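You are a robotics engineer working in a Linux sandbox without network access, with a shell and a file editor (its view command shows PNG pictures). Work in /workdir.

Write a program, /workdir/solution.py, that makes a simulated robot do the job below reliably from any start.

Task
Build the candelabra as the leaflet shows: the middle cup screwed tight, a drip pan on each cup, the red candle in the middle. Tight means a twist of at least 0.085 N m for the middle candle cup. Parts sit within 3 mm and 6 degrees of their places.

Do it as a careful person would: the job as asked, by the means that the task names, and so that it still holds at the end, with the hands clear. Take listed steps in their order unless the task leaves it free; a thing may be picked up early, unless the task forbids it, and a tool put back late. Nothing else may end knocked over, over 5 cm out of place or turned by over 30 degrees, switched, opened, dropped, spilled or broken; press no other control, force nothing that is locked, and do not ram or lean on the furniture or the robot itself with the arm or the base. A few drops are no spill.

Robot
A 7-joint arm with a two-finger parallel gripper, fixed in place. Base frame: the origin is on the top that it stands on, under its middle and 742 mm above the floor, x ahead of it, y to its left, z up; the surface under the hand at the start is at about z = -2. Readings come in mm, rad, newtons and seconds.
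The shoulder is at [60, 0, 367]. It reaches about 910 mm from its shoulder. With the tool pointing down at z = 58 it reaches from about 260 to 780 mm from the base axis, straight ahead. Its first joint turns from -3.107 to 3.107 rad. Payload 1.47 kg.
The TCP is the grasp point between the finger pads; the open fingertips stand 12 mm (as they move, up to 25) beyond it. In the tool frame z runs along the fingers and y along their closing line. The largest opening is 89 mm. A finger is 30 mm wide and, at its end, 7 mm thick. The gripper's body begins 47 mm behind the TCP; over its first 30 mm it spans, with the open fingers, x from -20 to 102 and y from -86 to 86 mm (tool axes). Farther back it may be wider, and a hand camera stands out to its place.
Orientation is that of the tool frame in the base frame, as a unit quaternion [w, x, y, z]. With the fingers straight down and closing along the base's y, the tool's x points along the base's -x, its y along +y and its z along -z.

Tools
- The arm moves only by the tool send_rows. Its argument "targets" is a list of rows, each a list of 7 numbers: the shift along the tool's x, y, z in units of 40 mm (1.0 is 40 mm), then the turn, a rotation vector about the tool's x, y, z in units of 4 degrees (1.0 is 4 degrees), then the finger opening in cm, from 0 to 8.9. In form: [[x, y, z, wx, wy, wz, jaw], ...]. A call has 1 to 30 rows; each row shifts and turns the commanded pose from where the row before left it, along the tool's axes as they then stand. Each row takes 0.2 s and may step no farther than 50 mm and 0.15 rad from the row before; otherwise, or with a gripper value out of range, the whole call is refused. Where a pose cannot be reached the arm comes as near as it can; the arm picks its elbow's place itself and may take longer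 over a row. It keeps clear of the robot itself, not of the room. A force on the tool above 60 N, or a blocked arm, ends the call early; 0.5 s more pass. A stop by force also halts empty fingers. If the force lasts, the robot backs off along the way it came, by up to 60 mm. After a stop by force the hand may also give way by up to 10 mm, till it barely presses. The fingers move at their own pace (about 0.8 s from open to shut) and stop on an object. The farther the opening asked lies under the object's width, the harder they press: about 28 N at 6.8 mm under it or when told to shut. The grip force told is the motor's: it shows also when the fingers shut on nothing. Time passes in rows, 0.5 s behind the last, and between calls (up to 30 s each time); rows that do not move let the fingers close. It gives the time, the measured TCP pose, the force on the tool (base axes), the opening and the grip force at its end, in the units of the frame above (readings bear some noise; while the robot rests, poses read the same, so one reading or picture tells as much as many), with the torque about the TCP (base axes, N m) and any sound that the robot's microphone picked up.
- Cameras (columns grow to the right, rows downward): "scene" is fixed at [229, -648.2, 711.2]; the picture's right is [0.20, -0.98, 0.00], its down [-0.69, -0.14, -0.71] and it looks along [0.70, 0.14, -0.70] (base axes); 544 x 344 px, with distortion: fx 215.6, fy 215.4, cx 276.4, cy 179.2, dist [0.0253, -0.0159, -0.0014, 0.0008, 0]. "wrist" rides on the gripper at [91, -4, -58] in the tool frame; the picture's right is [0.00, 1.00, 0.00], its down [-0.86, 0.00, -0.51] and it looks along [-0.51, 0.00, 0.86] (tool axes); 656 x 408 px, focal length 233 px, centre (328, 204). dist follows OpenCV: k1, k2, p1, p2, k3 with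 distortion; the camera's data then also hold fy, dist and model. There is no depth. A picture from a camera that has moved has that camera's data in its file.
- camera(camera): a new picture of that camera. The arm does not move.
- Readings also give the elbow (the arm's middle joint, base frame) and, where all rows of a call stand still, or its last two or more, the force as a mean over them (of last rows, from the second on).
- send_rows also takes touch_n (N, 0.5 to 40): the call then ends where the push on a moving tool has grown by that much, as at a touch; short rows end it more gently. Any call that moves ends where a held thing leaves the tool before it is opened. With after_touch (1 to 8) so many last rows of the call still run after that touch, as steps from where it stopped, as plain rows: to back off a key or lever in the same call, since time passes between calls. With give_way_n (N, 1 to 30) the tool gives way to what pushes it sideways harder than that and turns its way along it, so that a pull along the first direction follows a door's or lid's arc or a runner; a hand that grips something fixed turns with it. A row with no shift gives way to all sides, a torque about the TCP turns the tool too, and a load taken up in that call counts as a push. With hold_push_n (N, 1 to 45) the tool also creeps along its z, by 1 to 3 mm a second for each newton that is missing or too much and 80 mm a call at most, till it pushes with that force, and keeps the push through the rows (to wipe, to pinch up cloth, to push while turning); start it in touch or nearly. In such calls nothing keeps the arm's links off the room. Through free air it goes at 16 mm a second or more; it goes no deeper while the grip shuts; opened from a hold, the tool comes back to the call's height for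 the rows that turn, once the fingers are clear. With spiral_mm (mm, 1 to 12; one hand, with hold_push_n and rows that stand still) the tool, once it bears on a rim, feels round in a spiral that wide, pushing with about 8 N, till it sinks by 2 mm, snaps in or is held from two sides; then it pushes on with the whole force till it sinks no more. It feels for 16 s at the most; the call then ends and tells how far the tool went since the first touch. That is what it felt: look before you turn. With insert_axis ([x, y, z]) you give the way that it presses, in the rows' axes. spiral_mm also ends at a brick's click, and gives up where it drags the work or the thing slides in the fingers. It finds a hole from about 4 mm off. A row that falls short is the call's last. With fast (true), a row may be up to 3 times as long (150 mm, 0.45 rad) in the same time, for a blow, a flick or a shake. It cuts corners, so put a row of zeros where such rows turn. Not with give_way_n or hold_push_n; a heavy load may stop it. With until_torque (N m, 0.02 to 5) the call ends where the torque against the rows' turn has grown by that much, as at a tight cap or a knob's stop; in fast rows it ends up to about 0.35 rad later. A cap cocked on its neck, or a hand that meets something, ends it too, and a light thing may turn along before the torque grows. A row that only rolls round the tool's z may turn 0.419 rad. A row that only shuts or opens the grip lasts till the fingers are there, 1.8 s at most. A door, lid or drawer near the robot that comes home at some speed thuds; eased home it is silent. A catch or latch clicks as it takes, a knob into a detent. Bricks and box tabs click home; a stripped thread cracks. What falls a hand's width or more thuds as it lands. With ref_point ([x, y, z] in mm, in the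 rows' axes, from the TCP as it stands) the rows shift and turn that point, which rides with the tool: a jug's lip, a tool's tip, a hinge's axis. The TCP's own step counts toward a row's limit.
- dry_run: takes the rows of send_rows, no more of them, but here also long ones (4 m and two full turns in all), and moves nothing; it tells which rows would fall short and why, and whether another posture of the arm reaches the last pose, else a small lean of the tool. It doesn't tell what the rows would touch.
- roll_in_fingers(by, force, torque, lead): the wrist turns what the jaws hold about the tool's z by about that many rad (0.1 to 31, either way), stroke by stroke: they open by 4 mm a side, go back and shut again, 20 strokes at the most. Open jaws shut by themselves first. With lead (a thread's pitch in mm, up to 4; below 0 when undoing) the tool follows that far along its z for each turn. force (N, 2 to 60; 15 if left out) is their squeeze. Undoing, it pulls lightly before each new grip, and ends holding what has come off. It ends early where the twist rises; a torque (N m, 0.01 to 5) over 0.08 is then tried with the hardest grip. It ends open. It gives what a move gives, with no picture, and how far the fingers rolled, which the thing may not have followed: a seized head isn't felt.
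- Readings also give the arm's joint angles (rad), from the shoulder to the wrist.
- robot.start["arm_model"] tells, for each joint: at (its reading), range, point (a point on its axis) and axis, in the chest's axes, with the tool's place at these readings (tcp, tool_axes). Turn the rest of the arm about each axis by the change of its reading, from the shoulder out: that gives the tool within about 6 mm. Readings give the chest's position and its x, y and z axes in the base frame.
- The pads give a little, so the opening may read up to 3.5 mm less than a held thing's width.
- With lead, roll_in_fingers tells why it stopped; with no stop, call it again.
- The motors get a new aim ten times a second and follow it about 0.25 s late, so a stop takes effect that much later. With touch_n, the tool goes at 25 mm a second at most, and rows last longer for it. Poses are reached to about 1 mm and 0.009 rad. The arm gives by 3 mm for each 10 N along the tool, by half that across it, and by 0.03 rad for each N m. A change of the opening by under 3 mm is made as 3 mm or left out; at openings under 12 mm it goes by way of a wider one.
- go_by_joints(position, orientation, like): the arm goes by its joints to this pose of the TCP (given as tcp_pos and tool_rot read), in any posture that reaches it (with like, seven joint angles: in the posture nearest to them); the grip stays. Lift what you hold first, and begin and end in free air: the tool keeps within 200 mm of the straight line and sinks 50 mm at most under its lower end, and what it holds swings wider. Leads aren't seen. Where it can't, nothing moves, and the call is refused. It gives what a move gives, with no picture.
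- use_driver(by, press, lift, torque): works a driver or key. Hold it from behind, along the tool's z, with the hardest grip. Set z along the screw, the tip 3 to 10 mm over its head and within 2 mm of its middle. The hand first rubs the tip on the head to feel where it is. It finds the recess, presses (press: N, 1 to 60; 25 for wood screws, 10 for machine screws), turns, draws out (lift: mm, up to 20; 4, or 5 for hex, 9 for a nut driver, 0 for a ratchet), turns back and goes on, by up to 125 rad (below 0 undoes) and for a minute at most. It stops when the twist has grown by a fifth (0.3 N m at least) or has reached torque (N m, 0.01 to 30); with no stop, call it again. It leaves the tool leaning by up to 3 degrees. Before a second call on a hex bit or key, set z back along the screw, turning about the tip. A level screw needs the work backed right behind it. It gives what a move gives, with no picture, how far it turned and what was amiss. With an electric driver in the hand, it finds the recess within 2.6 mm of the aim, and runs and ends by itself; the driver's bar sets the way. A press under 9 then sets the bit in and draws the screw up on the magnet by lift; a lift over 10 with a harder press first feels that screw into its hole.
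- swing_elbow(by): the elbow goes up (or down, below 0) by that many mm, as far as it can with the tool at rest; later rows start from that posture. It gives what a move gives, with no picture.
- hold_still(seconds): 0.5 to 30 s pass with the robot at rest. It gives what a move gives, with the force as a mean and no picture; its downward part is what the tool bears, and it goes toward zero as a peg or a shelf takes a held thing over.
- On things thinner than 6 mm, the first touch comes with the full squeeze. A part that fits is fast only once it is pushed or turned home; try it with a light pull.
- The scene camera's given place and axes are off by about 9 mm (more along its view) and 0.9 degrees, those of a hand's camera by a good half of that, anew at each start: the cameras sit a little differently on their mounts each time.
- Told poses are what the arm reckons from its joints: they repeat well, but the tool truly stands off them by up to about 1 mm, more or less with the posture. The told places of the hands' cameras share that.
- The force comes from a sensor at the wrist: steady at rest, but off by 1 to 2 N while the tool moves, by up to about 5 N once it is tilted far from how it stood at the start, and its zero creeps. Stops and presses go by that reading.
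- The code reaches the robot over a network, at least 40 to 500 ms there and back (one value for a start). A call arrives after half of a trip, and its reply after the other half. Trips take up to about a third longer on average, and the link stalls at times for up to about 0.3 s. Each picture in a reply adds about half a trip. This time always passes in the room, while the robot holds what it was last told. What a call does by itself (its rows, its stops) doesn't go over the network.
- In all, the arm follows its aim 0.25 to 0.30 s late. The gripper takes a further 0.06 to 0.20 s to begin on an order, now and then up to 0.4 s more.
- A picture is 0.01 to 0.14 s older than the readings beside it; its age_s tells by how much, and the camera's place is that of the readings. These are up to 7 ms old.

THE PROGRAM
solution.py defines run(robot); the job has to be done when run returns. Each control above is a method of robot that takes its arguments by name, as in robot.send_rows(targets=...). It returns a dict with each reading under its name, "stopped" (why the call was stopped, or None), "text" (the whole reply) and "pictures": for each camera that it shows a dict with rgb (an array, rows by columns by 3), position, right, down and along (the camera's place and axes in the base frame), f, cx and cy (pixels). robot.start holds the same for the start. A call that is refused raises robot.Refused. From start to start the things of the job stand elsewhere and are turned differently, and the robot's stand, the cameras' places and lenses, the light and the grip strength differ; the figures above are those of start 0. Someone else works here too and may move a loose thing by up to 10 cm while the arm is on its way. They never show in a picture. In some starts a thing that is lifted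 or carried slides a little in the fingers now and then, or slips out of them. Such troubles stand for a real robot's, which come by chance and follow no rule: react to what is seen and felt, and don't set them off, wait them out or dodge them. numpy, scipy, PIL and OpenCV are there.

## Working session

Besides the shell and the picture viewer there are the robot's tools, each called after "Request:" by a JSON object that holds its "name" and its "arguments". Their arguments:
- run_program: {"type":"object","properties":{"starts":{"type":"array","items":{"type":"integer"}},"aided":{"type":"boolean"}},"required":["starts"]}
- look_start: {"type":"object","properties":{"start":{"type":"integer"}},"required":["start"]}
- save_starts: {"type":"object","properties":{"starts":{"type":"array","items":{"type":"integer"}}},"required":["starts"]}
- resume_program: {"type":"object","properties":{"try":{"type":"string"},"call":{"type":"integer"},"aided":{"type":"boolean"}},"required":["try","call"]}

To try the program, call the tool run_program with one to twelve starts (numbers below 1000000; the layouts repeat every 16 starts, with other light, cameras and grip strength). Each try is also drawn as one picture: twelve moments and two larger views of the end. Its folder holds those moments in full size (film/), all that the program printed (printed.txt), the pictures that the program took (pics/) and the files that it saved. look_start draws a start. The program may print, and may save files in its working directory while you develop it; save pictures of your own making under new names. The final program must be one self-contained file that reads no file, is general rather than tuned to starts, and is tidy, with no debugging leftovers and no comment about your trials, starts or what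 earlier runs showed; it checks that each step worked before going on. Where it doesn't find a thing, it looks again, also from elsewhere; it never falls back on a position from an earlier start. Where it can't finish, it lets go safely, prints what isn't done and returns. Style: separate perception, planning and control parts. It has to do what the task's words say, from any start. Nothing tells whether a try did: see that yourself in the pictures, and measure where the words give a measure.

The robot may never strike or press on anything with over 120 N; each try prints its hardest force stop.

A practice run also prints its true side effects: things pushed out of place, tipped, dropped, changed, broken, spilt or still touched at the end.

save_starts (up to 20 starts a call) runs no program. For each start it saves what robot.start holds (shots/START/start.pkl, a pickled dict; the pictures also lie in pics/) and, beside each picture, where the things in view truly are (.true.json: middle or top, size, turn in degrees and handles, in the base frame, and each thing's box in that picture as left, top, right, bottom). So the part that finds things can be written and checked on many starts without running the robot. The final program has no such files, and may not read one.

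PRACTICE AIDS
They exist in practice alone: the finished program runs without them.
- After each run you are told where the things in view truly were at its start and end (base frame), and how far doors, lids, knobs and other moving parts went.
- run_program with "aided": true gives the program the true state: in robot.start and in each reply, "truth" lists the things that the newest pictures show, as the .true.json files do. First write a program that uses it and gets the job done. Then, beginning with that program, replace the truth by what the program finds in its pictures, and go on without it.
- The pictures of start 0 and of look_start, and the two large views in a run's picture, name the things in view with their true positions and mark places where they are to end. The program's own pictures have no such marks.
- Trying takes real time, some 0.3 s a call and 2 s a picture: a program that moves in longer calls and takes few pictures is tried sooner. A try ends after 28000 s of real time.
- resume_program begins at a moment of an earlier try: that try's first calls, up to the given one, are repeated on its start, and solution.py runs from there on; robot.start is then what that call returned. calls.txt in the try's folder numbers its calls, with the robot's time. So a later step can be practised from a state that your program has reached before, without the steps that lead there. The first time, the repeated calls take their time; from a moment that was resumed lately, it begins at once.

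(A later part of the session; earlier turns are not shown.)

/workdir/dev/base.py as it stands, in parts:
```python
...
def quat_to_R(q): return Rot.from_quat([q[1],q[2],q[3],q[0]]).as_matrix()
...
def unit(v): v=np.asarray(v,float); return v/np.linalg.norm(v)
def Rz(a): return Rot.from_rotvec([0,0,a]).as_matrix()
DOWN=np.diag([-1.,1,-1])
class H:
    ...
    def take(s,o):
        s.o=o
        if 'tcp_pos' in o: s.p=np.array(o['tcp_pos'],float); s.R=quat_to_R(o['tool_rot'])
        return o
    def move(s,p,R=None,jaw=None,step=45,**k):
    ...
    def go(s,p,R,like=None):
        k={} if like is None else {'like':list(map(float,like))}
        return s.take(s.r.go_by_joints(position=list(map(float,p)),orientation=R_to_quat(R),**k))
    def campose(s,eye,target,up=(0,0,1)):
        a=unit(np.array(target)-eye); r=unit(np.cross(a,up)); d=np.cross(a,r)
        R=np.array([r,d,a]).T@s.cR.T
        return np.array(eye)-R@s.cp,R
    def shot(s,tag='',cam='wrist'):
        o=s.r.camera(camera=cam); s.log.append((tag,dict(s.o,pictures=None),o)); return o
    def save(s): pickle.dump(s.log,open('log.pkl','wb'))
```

View /workdir/runs/003_start12/film.png

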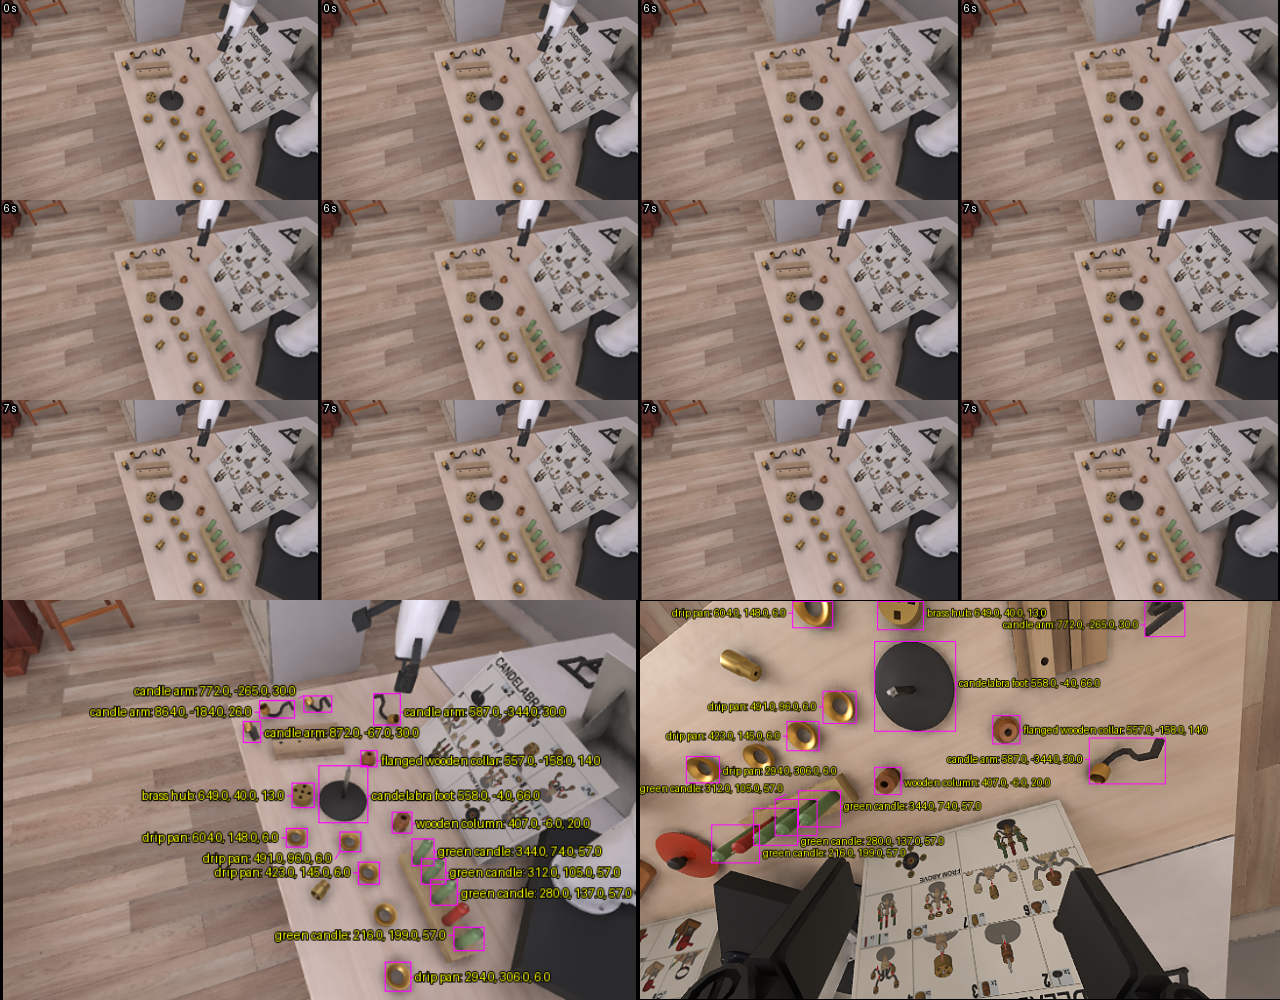

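```bash
cd /workdir; cat > dev/e2.py <<'E'
def run(robot):
    h=H(robot)
    def view(tag,target,az,el,dist):
        az,el=np.radians(az),np.radians(el)
        eye=np.array(target)+dist*np.array([np.cos(az)*np.cos(el),np.sin(az)*np.cos(el),np.sin(el)])
        p,R=h.campose(eye,target,up=(0,0,-1))
        print(tag,p.round(),R[:,2].round(2))
        if p[2]<40: print('low'); return
        try:
            h.move([h.p[0],h.p[1],max(h.p[2],230)])
            h.go([p[0],p[1],max(p[2],230)],R); h.move(p,R)
        except robot.Refused as e: print(e); return
        h.shot(tag)
    view('leaf',[290,-310,170],45,35,330)
    view('leaf',[310,-290,120],45,45,260)
    view('foot',[558,-4,100],180,35,170)
    view('foot',[558,-4,125],180,50,170)
    view('hub',[649,40,14],130,55,170)
    view('column',[407,-6,20],-20,40,150)
    view('collar',[557,-158,14],160,40,150)
    view('arm',[587,-344,30],71,35,150)
    view('pan',[604,148,6],170,45,160)
    view('cup',[485,275,6],170,50,160)
    view('rack',[700,-160,20],140,50,220)
    view('candle',[280,137,60],45,35,220)
    h.save()
E
cat dev/base.py dev/e2.py > solution.py
```

```text
(no output)
```

Request:
{"name": "run_program", "arguments": {"starts": [12], "aided": true}}

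```text
start 12: the program ran to its end; ended at 75 s after 48 calls; force stops 0; side effects: none; picture: runs/004_start12/film.png
truly, at the start (base frame, mm): candelabra foot middle [558.0, -4.0, 66.0], turned -127.0 degrees; wooden column middle [407.0, -6.0, 20.0], turned 53.0 degrees; brass hub middle [649.0, 40.0, 13.0], turned -76.0 degrees; candle arm middle [872.0, -67.0, 30.0], turned -34.0 degrees; candle arm middle [864.0, -184.0, 26.0], turned 47.0 degrees; candle arm middle [587.0, -344.0, 30.0], turned 161.0 degrees; candle arm middle [772.0, -265.0, 30.0], turned -14.0 degrees; flanged wooden collar middle [557.0, -158.0, 14.0], turned 94.0 degrees; drip pan middle [491.0, 96.0, 6.0], turned -20.0 degrees; green candle middle [280.0, 137.0, 57.0], turned -56.0 degrees; drip pan middle [423.0, 145.0, 6.0], turned 73.0 degrees; green candle middle [312.0, 105.0, 57.0], turned -7.0 degrees; drip pan middle [294.0, 306.0, 6.0], turned 52.0 degrees; green candle middle [216.0, 199.0, 57.0], turned -180.0 degrees; drip pan middle [604.0, 148.0, 6.0], turned 76.0 degrees; green candle middle [344.0, 74.0, 57.0], turned -67.0 degrees
truly, at the end (base frame, mm): candelabra foot middle [558.0, -4.0, 66.0], turned -127.0 degrees; wooden column middle [407.0, -6.0, 20.0], turned 53.0 degrees; brass hub middle [649.0, 40.0, 13.0], turned -76.0 degrees; candle arm middle [872.0, -67.0, 30.0], turned -34.0 degrees; candle arm middle [864.0, -184.0, 26.0], turned 47.0 degrees; candle arm middle [587.0, -344.0, 30.0], turned 161.0 degrees; candle arm middle [772.0, -265.0, 30.0], turned -14.0 degrees; flanged wooden collar middle [557.0, -158.0, 14.0], turned 94.0 degrees; drip pan middle [491.0, 96.0, 6.0], turned -20.0 degrees; green candle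 middle [280.0, 137.0, 57.0], turned -56.0 degrees; drip pan middle [423.0, 145.0, 6.0], turned 73.0 degrees; green candle middle [312.0, 105.0, 57.0], turned -7.0 degrees; drip pan middle [294.0, 306.0, 6.0], turned 52.0 degrees; green candle middle [216.0, 199.0, 57.0], turned -180.0 degrees; drip pan middle [604.0, 148.0, 6.0], turned 76.0 degrees; green candle middle [344.0, 74.0, 57.0], turned -67.0 degrees
leaf [ 405. -195.  346.] [-0.32 -0.35 -0.88]
leaf [ 367. -234.  272.] [-0.21 -0.24 -0.95]
foot [527.  -4. 184.] [ 0.47  0.02 -0.88]
foot [550.  -4. 215.] [ 0.23  0.02 -0.97]
hub [649.  41. 104.] [ 0.11 -0.09 -0.99]
column [415.  -9.  94.] [-0.38  0.11 -0.92]
collar [ 549. -155.   88.] [ 0.38 -0.11 -0.92]
arm [ 592. -330.  103.] [-0.13 -0.45 -0.88]
pan [595. 150.  87.] [ 0.31 -0.03 -0.95]
cup [483. 276.  88.] [ 0.23 -0.02 -0.97]
rack [ 669. -134.  148.] [ 0.19 -0.13 -0.97]
candle [331. 188. 173.] [-0.32 -0.35 -0.88]
```

```bash
cd /workdir; python3 - <<'E'
import pickle,cv2,numpy as np
L=pickle.load(open('runs/004_start12/log.pkl','rb'))
ims=[l[2]['pictures']['wrist']['rgb'][::-1,::-1,::-1] for l in L]
cv2.imwrite('dev/a.png',cv2.resize(ims[1],None,fx=2.6,fy=2.6,interpolation=cv2.INTER_CUBIC))
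cr=[cv2.resize(i[84:324,208:448],None,fx=2,fy=2,interpolation=cv2.INTER_CUBIC) for i in ims[2:]]
cr+= [cr[0]*0]*2
cv2.imwrite('dev/b.png',np.vstack([np.hstack(cr[i*4:i*4+4]) for i in range(3)]))
S=set()
for l in L:
    for t in l[2]['truth']:
        if t['name'] not in S: print(t); S.add(t['name'])
    print(l[0],len(l[2]['truth']))
E
```

```text
{'name': 'candelabra foot', 'centre': [558.0, -4.0, 66.0], 'size': [121.0, 121.0, 134.0], 'yaw': -127.0, 'tilt': 0, 'foot_top_z': [-1.0, 133.0]}
{'name': 'wooden column', 'centre': [407.0, -6.0, 20.0], 'size': [34.0, 34.0, 42.0], 'yaw': 53.0, 'tilt': 0, 'foot_top_z': [-1.0, 41.0]}
{'name': 'brass hub', 'centre': [649.0, 40.0, 13.0], 'size': [53.0, 53.0, 28.0], 'yaw': -76.0, 'tilt': 0, 'foot_top_z': [-1.0, 27.0]}
{'name': 'candle arm', 'centre': [872.0, -67.0, 30.0], 'size': [92.0, 28.0, 60.0], 'yaw': -34.0, 'tilt': 52, 'foot_top_z': [-25.0, 85.0]}
{'name': 'flanged wooden collar', 'centre': [557.0, -158.0, 14.0], 'size': [43.0, 43.0, 29.0], 'yaw': 94.0, 'tilt': 0, 'foot_top_z': [-1.0, 28.0]}
{'name': 'drip pan', 'centre': [491.0, 96.0, 6.0], 'size': [46.0, 46.0, 15.0], 'yaw': -20.0, 'tilt': 0, 'foot_top_z': [-1.0, 14.0]}
{'name': 'green candle', 'centre': [280.0, 137.0, 57.0], 'size': [21.0, 21.0, 107.0], 'yaw': -56.0, 'tilt': 0, 'foot_top_z': [4.0, 111.0]}
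leaf 16
leaf 16
foot 16
foot 16
hub 16
column 16
collar 16
arm 16
pan 16
cup 16
rack 16
candle 16
```

View /workdir/dev/a.png

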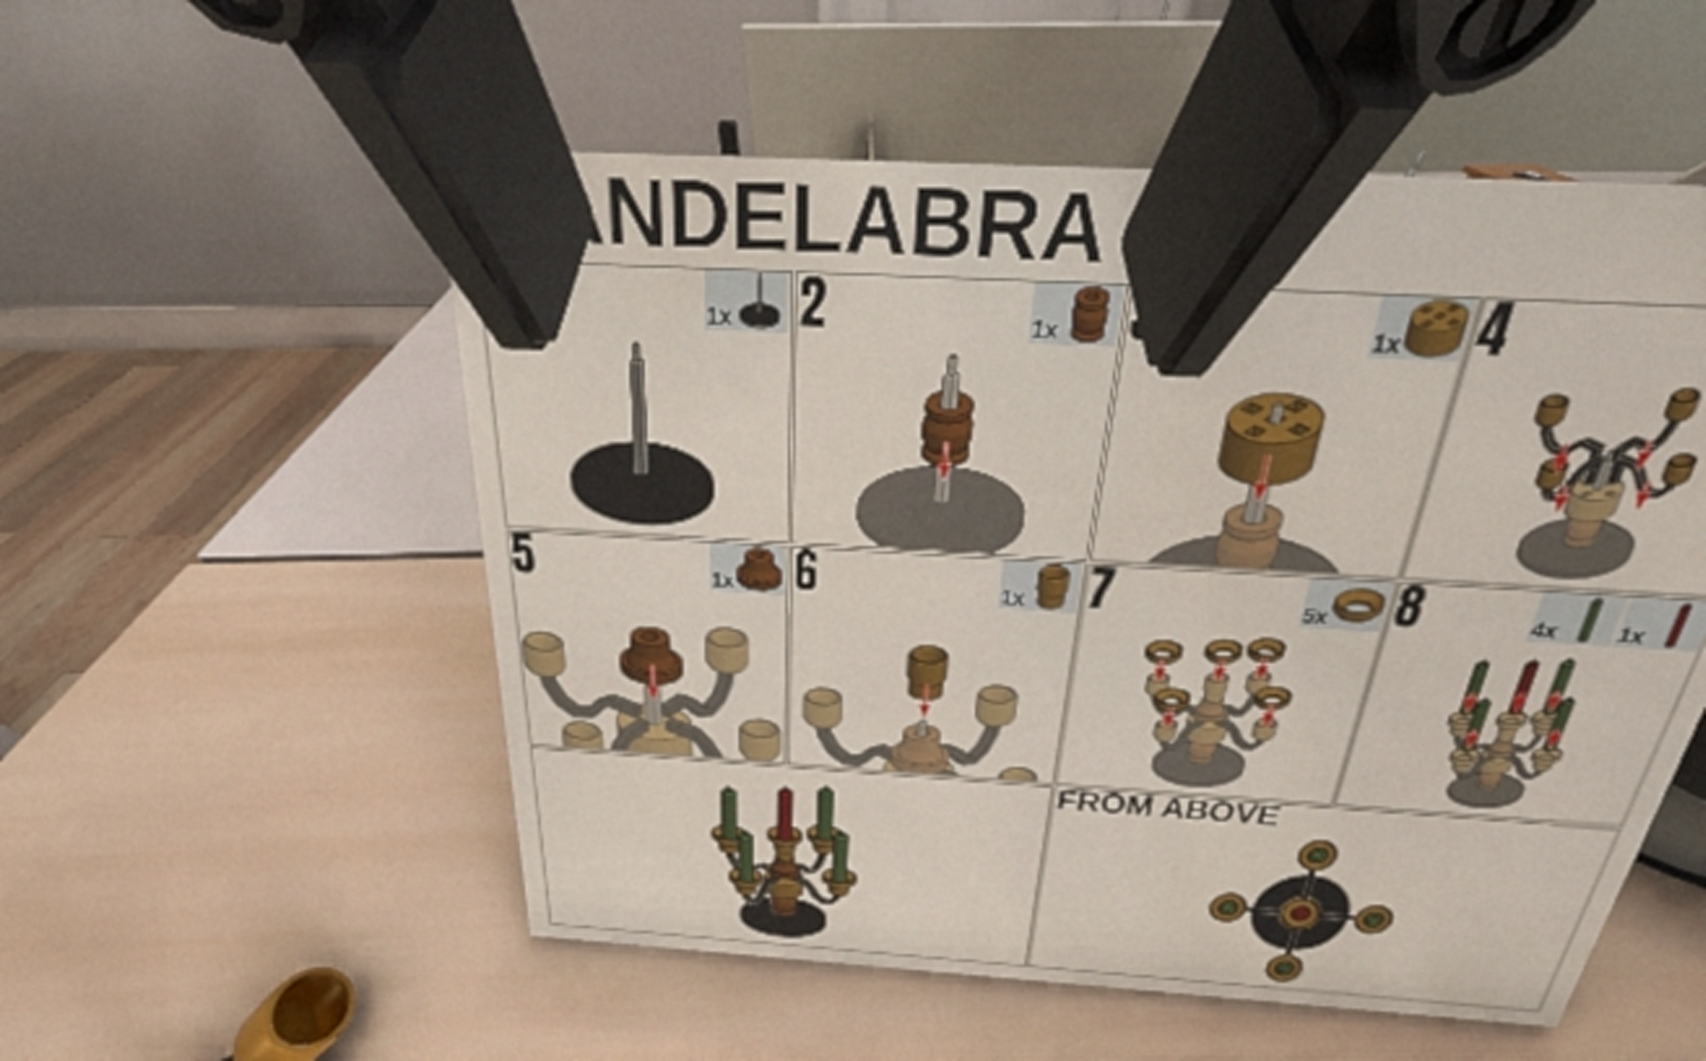

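View /workdir/dev/b.png

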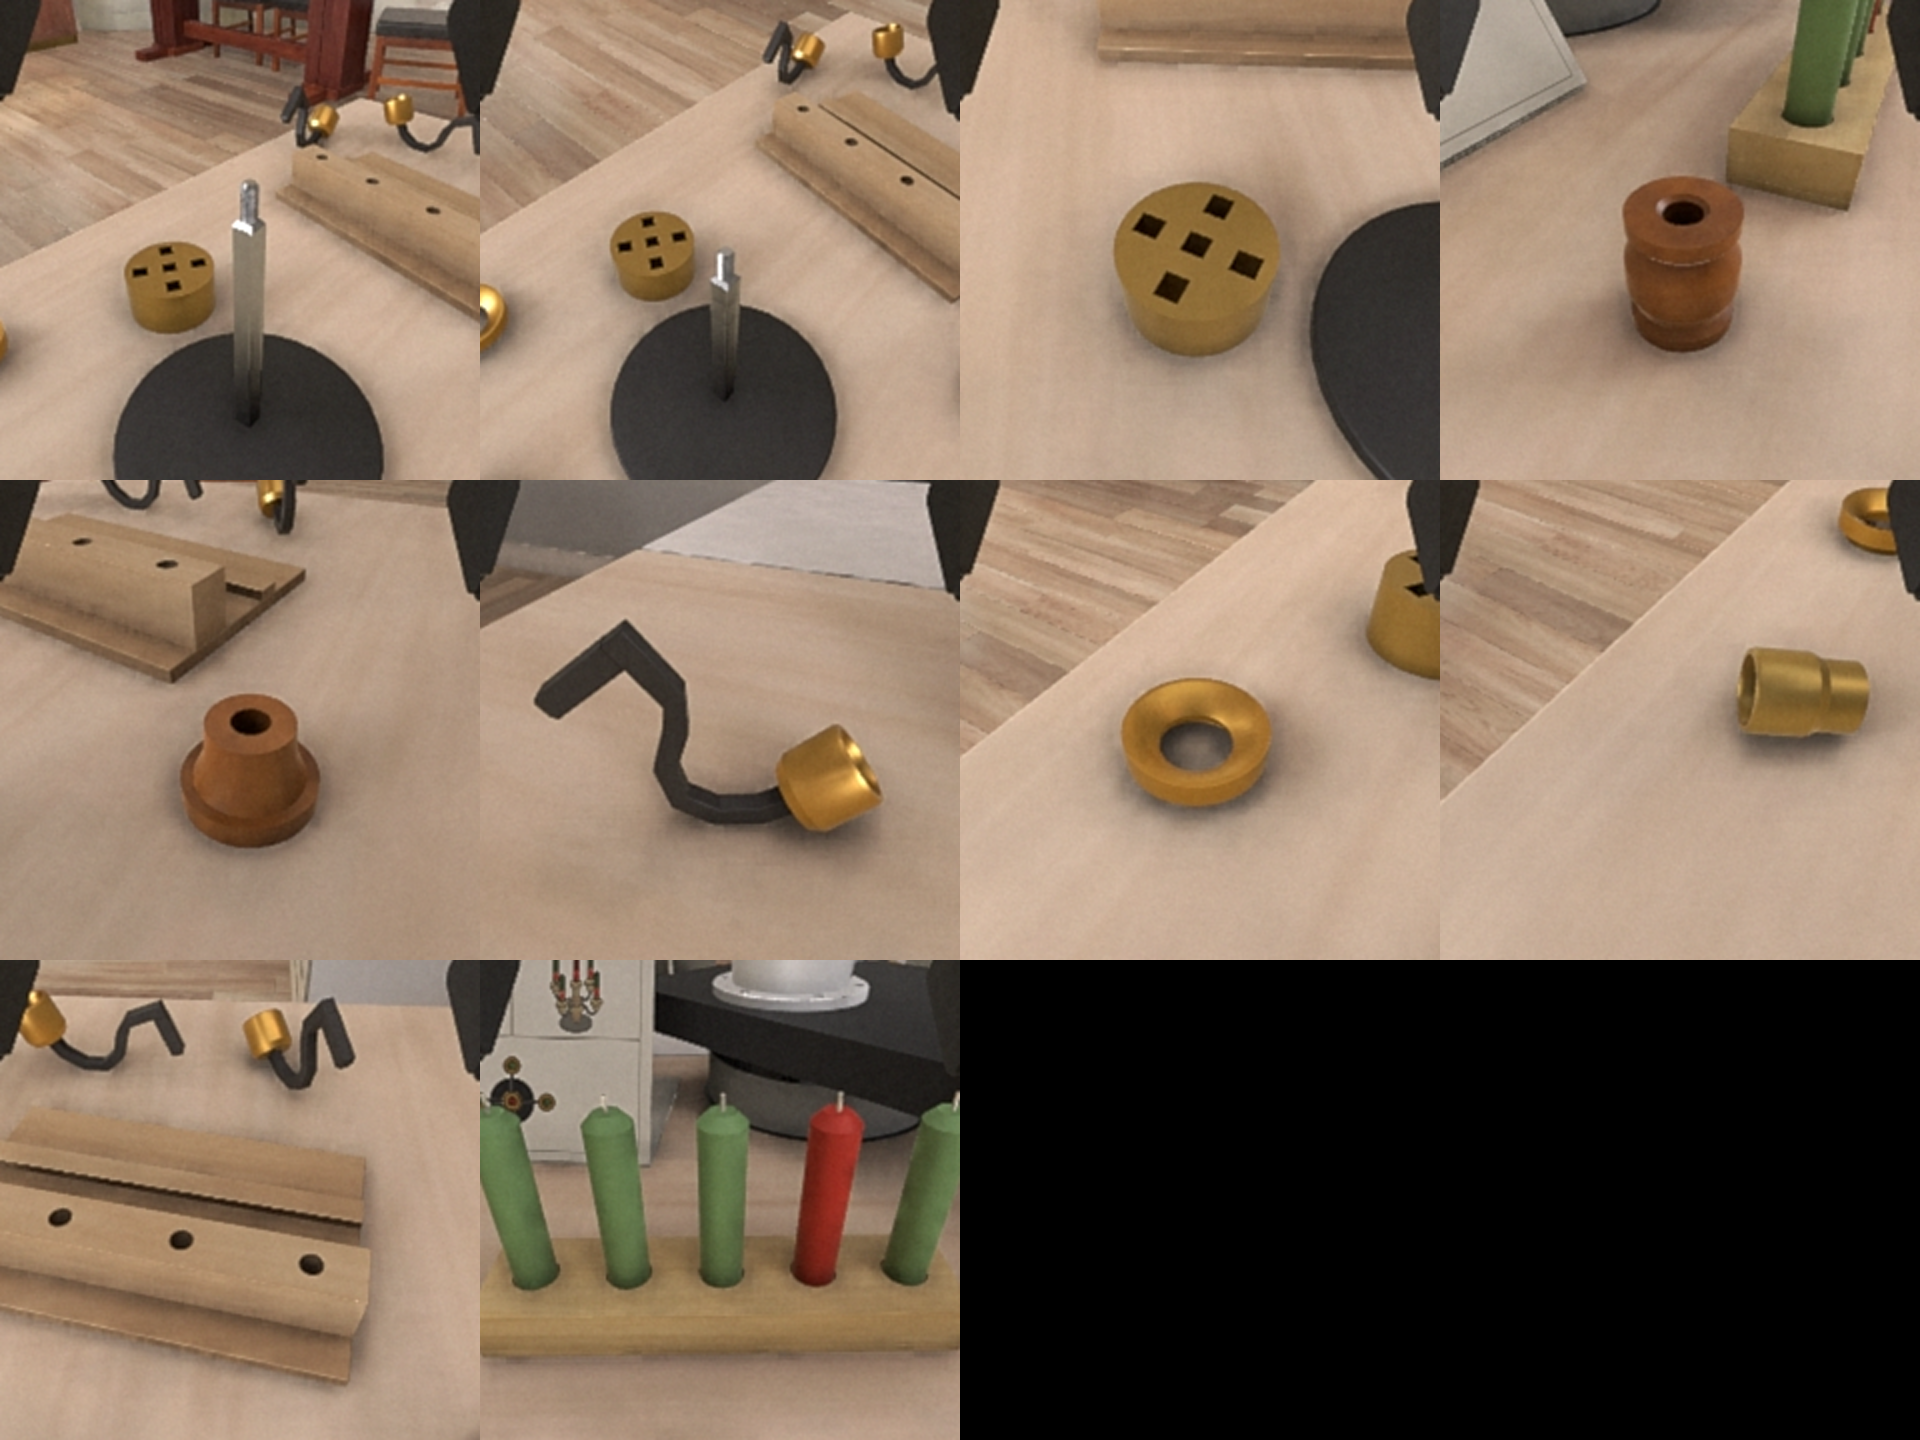

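```bash
cd /workdir; cat > dev/e3.py <<'E'
def run(robot):
    h=H(robot)
    c=robot.start['pictures']['scene']
    a,d,r=[unit(c[k]) for k in ('along','down','right')]
    h.move([h.p[0],h.p[1],450])
    p=c['position']+330*a+110*d
    for tag,x in (('side',r),('front',-a),('back',a),('side2',-r)):
        R=Rot.from_matrix(np.array([x,np.cross(d,x),d]).T).as_matrix()
        try: h.go(p,R)
        except robot.Refused as e: print(e); continue
        for j in ((8.9,4.5,2.0,0) if tag=='back' else (3,)):
            h.move(p,R,jaw=j); h.move(p,R); h.take(robot.hold_still(seconds=1))
            h.shot(tag,'scene'); h.shot(tag)
    h.save()
E
cat dev/base.py dev/e3.py > solution.py
```

```text
(no output)
```

Request:
{"name": "run_program", "arguments": {"starts": [12], "aided": true}}

```text
start 12: the program ran to its end; ended at 53 s after 40 calls; force stops 0; side effects: none; picture: runs/005_start12/film.png
truly, at the start (base frame, mm): candelabra foot middle [558.0, -4.0, 66.0], turned -127.0 degrees; wooden column middle [407.0, -6.0, 20.0], turned 53.0 degrees; brass hub middle [649.0, 40.0, 13.0], turned -76.0 degrees; candle arm middle [872.0, -67.0, 30.0], turned -34.0 degrees; candle arm middle [864.0, -184.0, 26.0], turned 47.0 degrees; candle arm middle [587.0, -344.0, 30.0], turned 161.0 degrees; candle arm middle [772.0, -265.0, 30.0], turned -14.0 degrees; flanged wooden collar middle [557.0, -158.0, 14.0], turned 94.0 degrees; drip pan middle [491.0, 96.0, 6.0], turned -20.0 degrees; green candle middle [280.0, 137.0, 57.0], turned -56.0 degrees; drip pan middle [423.0, 145.0, 6.0], turned 73.0 degrees; green candle middle [312.0, 105.0, 57.0], turned -7.0 degrees; drip pan middle [294.0, 306.0, 6.0], turned 52.0 degrees; green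 candle middle [216.0, 199.0, 57.0], turned -180.0 degrees; drip pan middle [604.0, 148.0, 6.0], turned 76.0 degrees; green candle middle [344.0, 74.0, 57.0], turned -67.0 degrees
truly, at the end (base frame, mm): candelabra foot middle [558.0, -4.0, 66.0], turned -127.0 degrees; wooden column middle [407.0, -6.0, 20.0], turned 53.0 degrees; candle arm middle [872.0, -67.0, 30.0], turned -34.0 degrees; candle arm middle [587.0, -344.0, 30.0], turned 161.0 degrees; flanged wooden collar middle [557.0, -158.0, 14.0], turned 94.0 degrees; drip pan middle [491.0, 96.0, 6.0], turned -20.0 degrees; green candle middle [280.0, 137.0, 57.0], turned -56.0 degrees; drip pan middle [423.0, 145.0, 6.0], turned 73.0 degrees; green candle middle [312.0, 105.0, 57.0], turned -7.0 degrees; drip pan middle [294.0, 306.0, 6.0], turned 52.0 degrees; green candle middle [216.0, 199.0, 57.0], turned -180.0 degrees; green candle middle [344.0, 74.0, 57.0], turned -67.0 degrees; drip pan middle [356.0, 212.0, 6.0], turned 140.0 degrees; red candle middle [248.0, 168.0, 57.0], turned -112.0 degrees; middle candle cup middle [494.0, 233.0, 13.0], turned -99.0 degrees; fondue pot middle [227.0, 474.0, 30.0], turned 128.0 degrees
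```

```bash
cd /workdir; python3 - <<'E'
import pickle,cv2,numpy as np,sys
sys.path.insert(0,'dev')
from base import *
L=pickle.load(open('runs/005_start12/log.pkl','rb'))
out=[]
S=set()
for tag,o,pic in L:
    for t in pic['truth']:
        if t['name'] not in S and t['name'] in('red candle','middle candle cup','fondue pot'): print(t); S.add(t['name'])
    if 'scene' not in pic['pictures']: continue
    c=pic['pictures']['scene']; R=quat_to_R(o['tool_rot']); p=np.array(o['tcp_pos'])
    # rectify on the tool's mid plane
    u,v=np.meshgrid(np.arange(-130,130,.6),np.arange(-300,40,.6))
    ax=R[:,0] if 'side' in tag else R[:,1]
    P=p+u[...,None]*ax+v[...,None]*R[:,2]
    Rc=np.array([c['right'],c['down'],c['along']])
    q=cv2.projectPoints(((P-c['position'])@Rc.T).reshape(-1,3),np.zeros(3),np.zeros(3),np.array([[c['f'],0,c['cx']],[0,c['fy'],c['cy']],[0,0,1]]),c['dist'])[0].reshape(*u.shape,2).astype(np.float32)
    im=cv2.remap(c['rgb'][:,:,::-1].copy(),q,None,cv2.INTER_CUBIC)
    im=(255*(im/255.)**.6).astype(np.uint8)
    for x in range(-100,101,50):
        for z in range(-250,1,50):
            cv2.drawMarker(im,(int((x+130)/.6),int((z+300)/.6)),(0,0,255),0,6)
    cv2.putText(im,f"{tag} {o['gripper_width']}",(5,20),0,.7,(255,0,0),2)
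    out.append(im)
out.append(out[0]*0)
cv2.imwrite('dev/a.png',np.vstack([np.hstack(out[:4]),np.hstack(out[4:8])]))
W=[l[2]['pictures']['wrist']['rgb'][:,:,::-1] for l in L if 'wrist' in l[2]['pictures']]
cv2.imwrite('dev/b.png',np.vstack([np.hstack(W[2:4]),np.hstack(W[4:6])]))
E
```

```text
{'name': 'red candle', 'centre': [248.0, 168.0, 57.0], 'size': [21.0, 21.0, 107.0], 'yaw': -112.0, 'tilt': 0, 'foot_top_z': [4.0, 111.0]}
{'name': 'middle candle cup', 'centre': [494.0, 233.0, 13.0], 'size': [28.0, 28.0, 36.0], 'yaw': -99.0, 'tilt': 83, 'foot_top_z': [-3.0, 29.0]}
{'name': 'fondue pot', 'centre': [227.0, 474.0, 30.0], 'size': [190.0, 126.0, 61.0], 'yaw': 128.0, 'tilt': 0, 'foot_top_z': [-1.0, 60.0]}
```

View /workdir/dev/a.png

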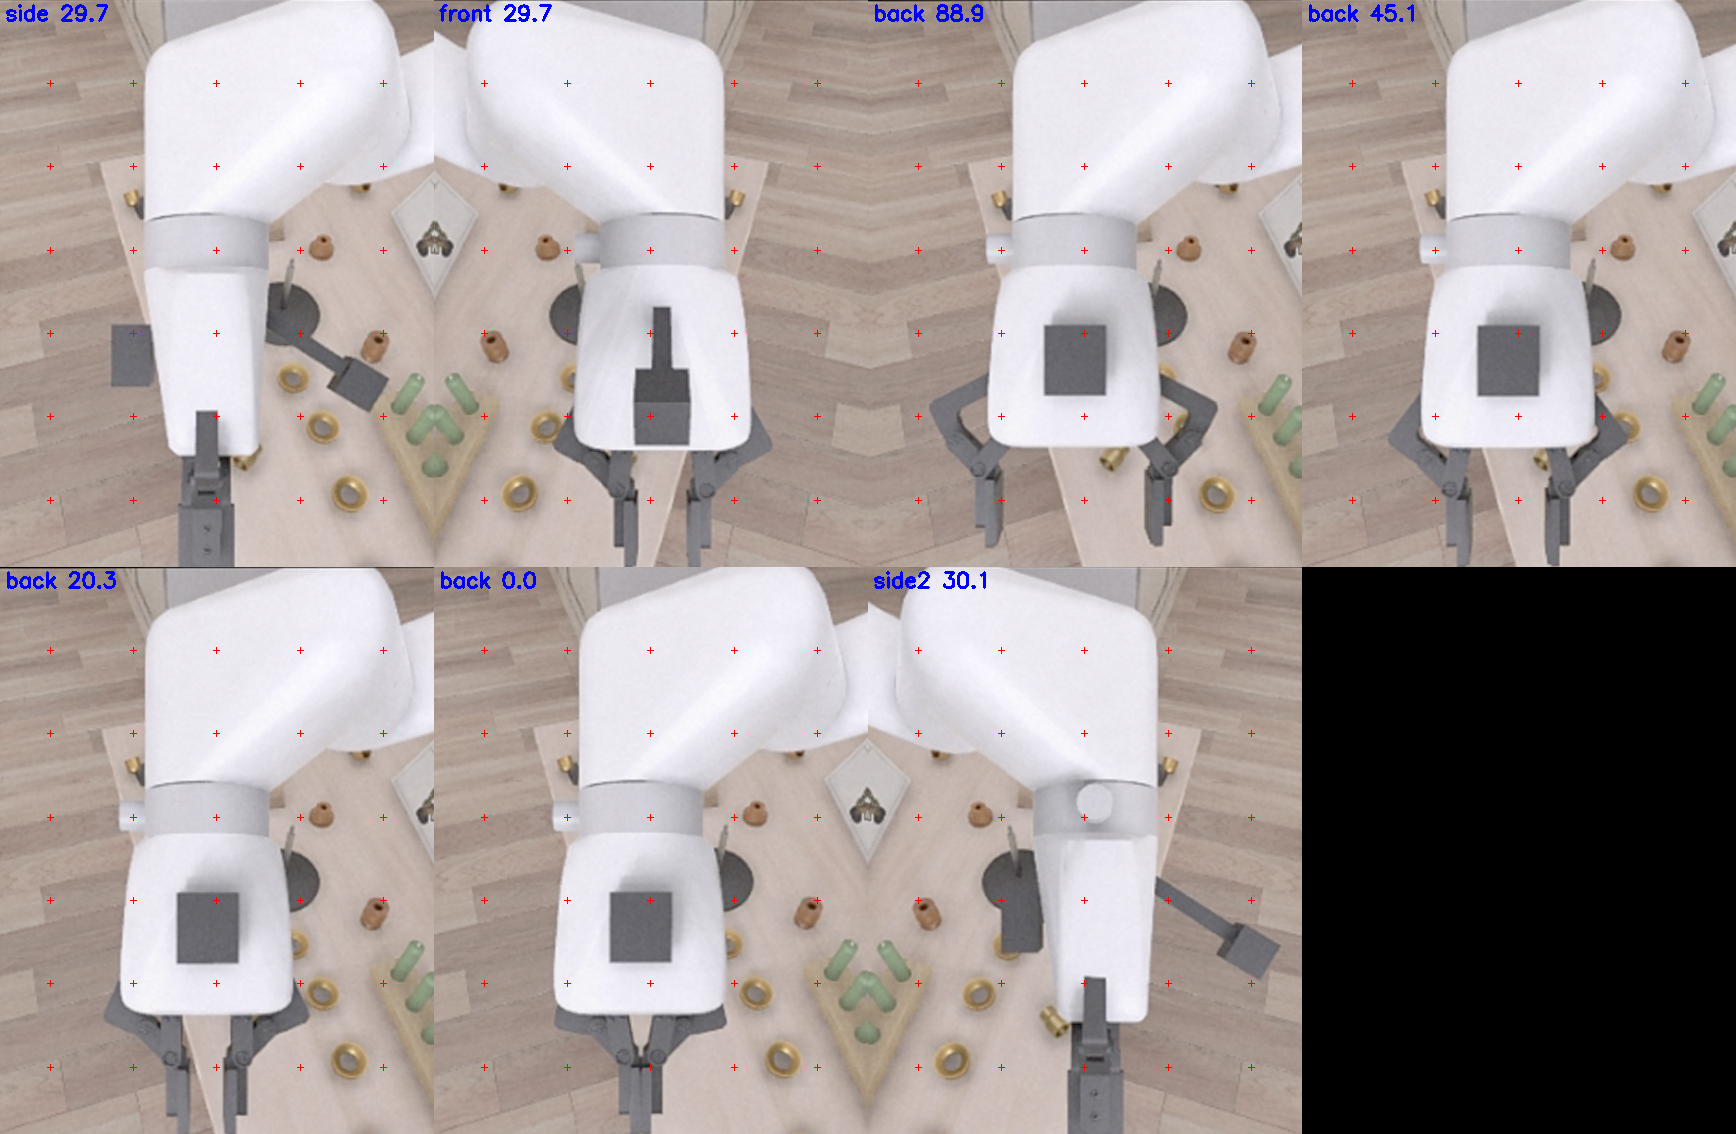

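View /workdir/dev/b.png

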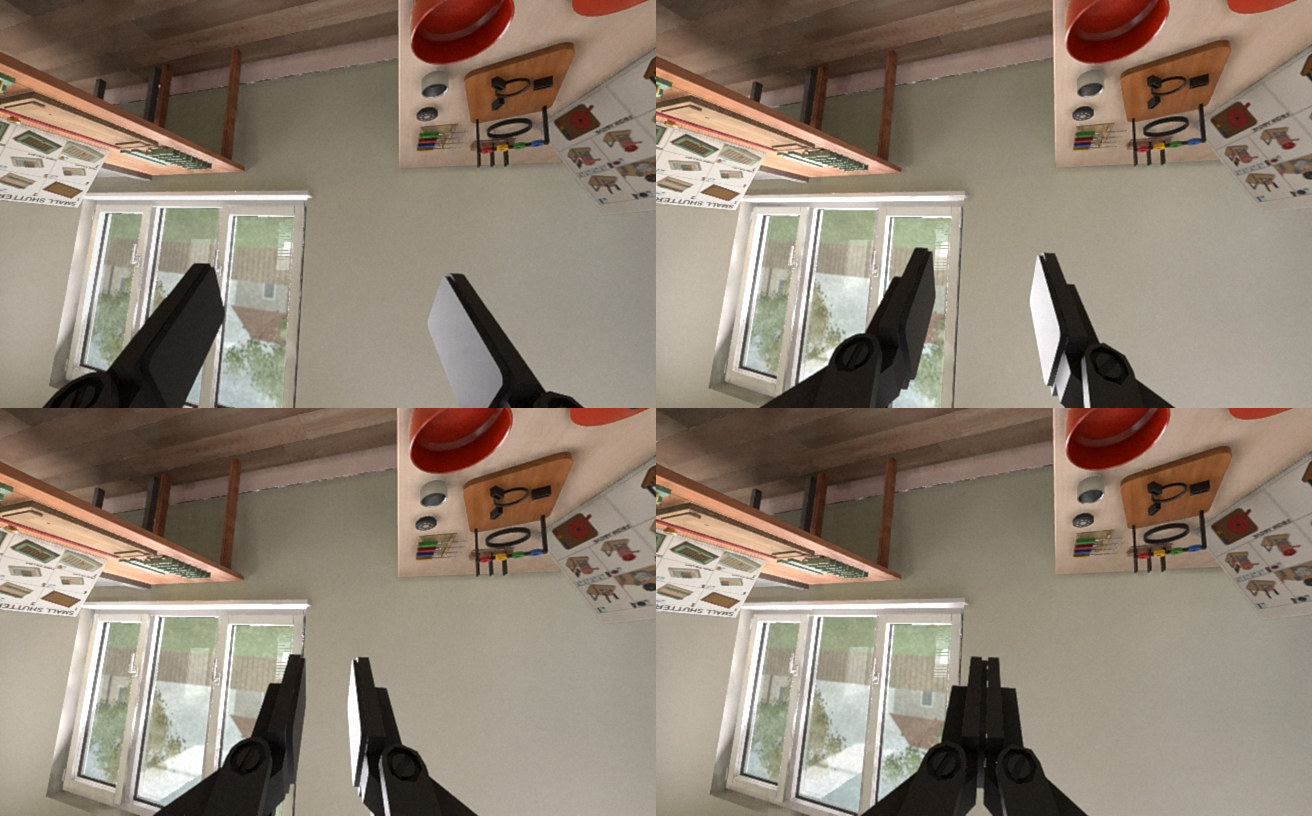

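```bash
cd /workdir; python3 - <<'E'
import pickle,cv2,numpy as np,sys
L=pickle.load(open('runs/004_start12/log.pkl','rb'))
C=[l[2]['pictures']['wrist'] for l in L[:2]]
def Pm(c):
    R=np.array([c['right'],c['down'],c['along']]);K=np.array([[c['f'],0,c['cx']],[0,c['f'],c['cy']],[0,0,1]])
    return K@np.c_[R,-R@c['position']]
s=cv2.SIFT_create()
k=[s.detectAndCompute(cv2.cvtColor(c['rgb'],cv2.COLOR_RGB2GRAY),None) for c in C]
m=[a for a,b in cv2.BFMatcher().knnMatch(k[0][1],k[1][1],k=2) if a.distance<.7*b.distance]
a=np.array([k[0][0][x.queryIdx].pt for x in m]);b=np.array([k[1][0][x.trainIdx].pt for x in m])
X=cv2.triangulatePoints(Pm(C[0]),Pm(C[1]),a.T,b.T);X=(X[:3]/X[3]).T
best=None
rng=np.random.default_rng(0)
for i in range(500):
    p=X[rng.choice(len(X),3,False)];n=np.cross(p[1]-p[0],p[2]-p[0]);n/=np.linalg.norm(n)+1e-9
    inl=abs((X-p[0])@n)<4
    if np.linalg.norm(n)>.5 and (best is None or inl.sum()>best[0].sum()):best=inl,n,p[0]
inl,n,p0=best;p0=X[inl].mean(0);n=np.linalg.svd(X[inl]-p0)[2][2];print(inl.sum(),n,np.degrees(np.arccos(abs(n[2]))))
c=C[1]
for u,v in [(532,935),(1557,1025),(600,155),(1690,180),(460,290)]:
    x,y=655-u/2.6,407-v/2.6
    d=c['along']+c['right']*(x-328)/c['f']+c['down']*(y-204)/c['f']
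    print((c['position']+d*((p0-c['position'])@n)/(d@n)).round())
E
cat > dev/e4.py <<'E'
def run(robot):
    h=H(robot)
    T={}
    def lean(az,tilt,roll=0):
        return Rz(np.radians(az))@Rot.from_rotvec([0,-np.radians(tilt),0]).as_matrix()@Rz(np.pi+np.radians(roll))@DOWN
    def polar(az,r,z): return np.array([60+r*np.cos(np.radians(az)),r*np.sin(np.radians(az)),z])
    h.move([h.p[0],h.p[1],420])
    c=robot.start['pictures']['scene']['position']
    p,R=h.campose(np.array([450,50,450.]),c,up=(0,0,-1))
    h.go(p,R); h.shot('cam')
    p,R=h.campose(np.array([520,100,400.]),[0,0,300],up=(0,0,-1))
    h.go(p,R); h.shot('stand')
    h.save()
E
cat dev/base.py dev/e4.py > solution.py
```

```text
222 [0.67155368 0.57706553 0.46476987] 62.304670554867904
[ 489. -297.    1.]
[225.   6.   6.]
[ 353. -345.  257.]
[ 171. -134.  258.]
[ 395. -368.  224.]
```

Request:
{"name": "run_program", "arguments": {"starts": [5], "aided": true}}

```text
start 5: the program ran to its end; ended at 9 s after 5 calls; force stops 0; side effects: none; picture: runs/006_start5/film.png
truly, at the start (base frame, mm): candelabra foot middle [393.0, 397.0, 56.0], turned 99.0 degrees; wooden column middle [756.0, 245.0, 12.0], turned 81.0 degrees; brass hub middle [268.0, 536.0, 5.0], turned -83.0 degrees; candle arm middle [763.0, 462.0, 21.0], turned 121.0 degrees; candle arm middle [674.0, 204.0, 21.0], turned -17.0 degrees; candle arm middle [544.0, 510.0, 21.0], turned 38.0 degrees; candle arm middle [647.0, 304.0, 29.0], turned -108.0 degrees; flanged wooden collar middle [395.0, 260.0, 6.0], turned 175.0 degrees; drip pan middle [436.0, 489.0, -1.0], turned 108.0 degrees; green candle middle [135.0, 261.0, 48.0], turned 161.0 degrees; drip pan middle [238.0, 333.0, -1.0],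 turned -166.0 degrees; green candle middle [92.0, 262.0, 48.0], turned -57.0 degrees; drip pan middle [63.0, 432.0, -1.0], turned -57.0 degrees; green candle middle [49.0, 263.0, 48.0], turned -102.0 degrees; drip pan middle [480.0, 224.0, -1.0], turned 131.0 degrees; green candle middle [177.0, 260.0, 48.0], turned -4.0 degrees
truly, at the end (base frame, mm): candelabra foot middle [393.0, 397.0, 56.0], turned 99.0 degrees; wooden column middle [756.0, 245.0, 12.0], turned 81.0 degrees; brass hub middle [268.0, 536.0, 5.0], turned -83.0 degrees; candle arm middle [763.0, 462.0, 21.0], turned 121.0 degrees; candle arm middle [674.0, 204.0, 21.0], turned -17.0 degrees; candle arm middle [544.0, 510.0, 21.0], turned 38.0 degrees; candle arm middle [647.0, 304.0, 29.0], turned -108.0 degrees; flanged wooden collar middle [395.0, 260.0, 6.0], turned 175.0 degrees; drip pan middle [436.0, 489.0, -1.0], turned 108.0 degrees; green candle middle [135.0, 261.0, 48.0], turned 161.0 degrees; drip pan middle [238.0, 333.0, -1.0], turned -166.0 degrees; green candle middle [92.0, 262.0, 48.0], turned -57.0 degrees; drip pan middle [63.0, 432.0, -1.0], turned -57.0 degrees; green candle middle [49.0, 263.0, 48.0], turned -102.0 degrees; drip pan middle [480.0, 224.0, -1.0], turned 131.0 degrees; green candle middle [177.0, 260.0, 48.0], turned -4.0 degrees
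```

```bash
cd /workdir; python3 - <<'E'
import pickle,cv2,numpy as np,sys
L=pickle.load(open('runs/006_start5/log.pkl','rb'))
cv2.imwrite('dev/a.png',np.hstack([l[2]['pictures']['wrist']['rgb'][::-1,::-1,::-1] for l in L]))
print([l[1]['joint angles'] for l in L])
E
```

```text
[[-0.243, -0.14, -0.042, 2.068, 1.159, 1.848, 1.079], [0.271, 0.417, -0.066, 1.295, 0.012, 2.351, -0.033]]
```

View /workdir/dev/a.png

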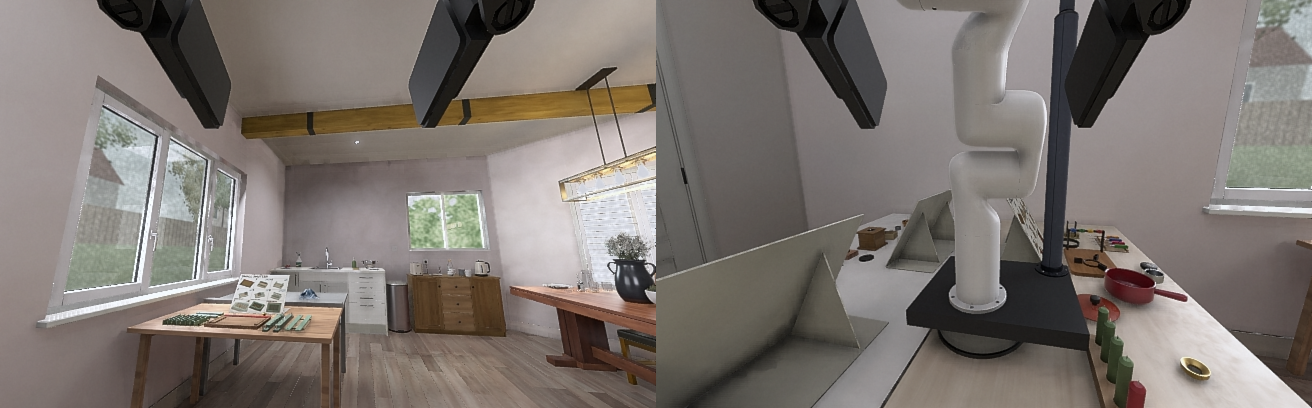

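```bash
cd /workdir
cat > dev/e5.py <<'E'
def run(robot):
    h=H(robot)
    def lean(az,tilt,roll=0):
        return Rz(np.radians(az))@Rot.from_rotvec([0,-np.radians(tilt),0]).as_matrix()@Rz(np.pi+np.radians(roll))@DOWN
    def polar(az,r,z): return np.array([60+r*np.cos(np.radians(az)),r*np.sin(np.radians(az)),z])
    az=np.degrees(np.arctan2(h.p[1],h.p[0]-60)); r=np.hypot(h.p[1],h.p[0]-60)
    h.move(polar(az,max(r,140),max(250,h.p[2])))
    h.move(polar(az,max(r,330),400))
    h.go(polar(az,max(r,330),400),lean(az,25),like=[np.radians(az),0,0,2,0,1,0])
    print(h.o['joint angles'])
    for a in np.linspace(az,70,5): h.move(polar(a,350,350),lean(a,25))
    for r,azs in ((350,(70,35,0,-35,-70)),(640,(-60,-36,-12,12,36,60))):
        for a in azs:
            h.move(polar(a,r,350),lean(a,25)); h.take(robot.hold_still(seconds=.5)); h.shot('survey')
    T=[t for l in h.log for t in l[2]['truth']]
    f=[t for t in T if t['name']=='candelabra foot'][0]
    top=np.array([*f['centre'][:2],f['foot_top_z'][1]])
    a=np.degrees(np.arctan2(top[1],top[0]-60))
    h.move([*top[:2],350],lean(a,0))
    for roll,tilt,dz,dx,j in ((0,30,70,-30,8.9),(-60,0,60,0,6.5),(-120,0,30,-10,8.9),(-45,0,10,-20,8.9),(0,15,10,-20,8.9),(45,0,10,-20,8.9),(120,0,30,-10,8.9),(60,0,60,0,3)):
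        R=lean(a,tilt,roll)
        h.move(top+[0,0,dz]+dx*R[:,0],R,jaw=j); h.take(robot.hold_still(seconds=1)); h.shot('foot')
    h.move(top+[0,0,150],jaw=8.9)
    h.save()
E
cat dev/base.py dev/e5.py > solution.py
```

```text
(no output)
```

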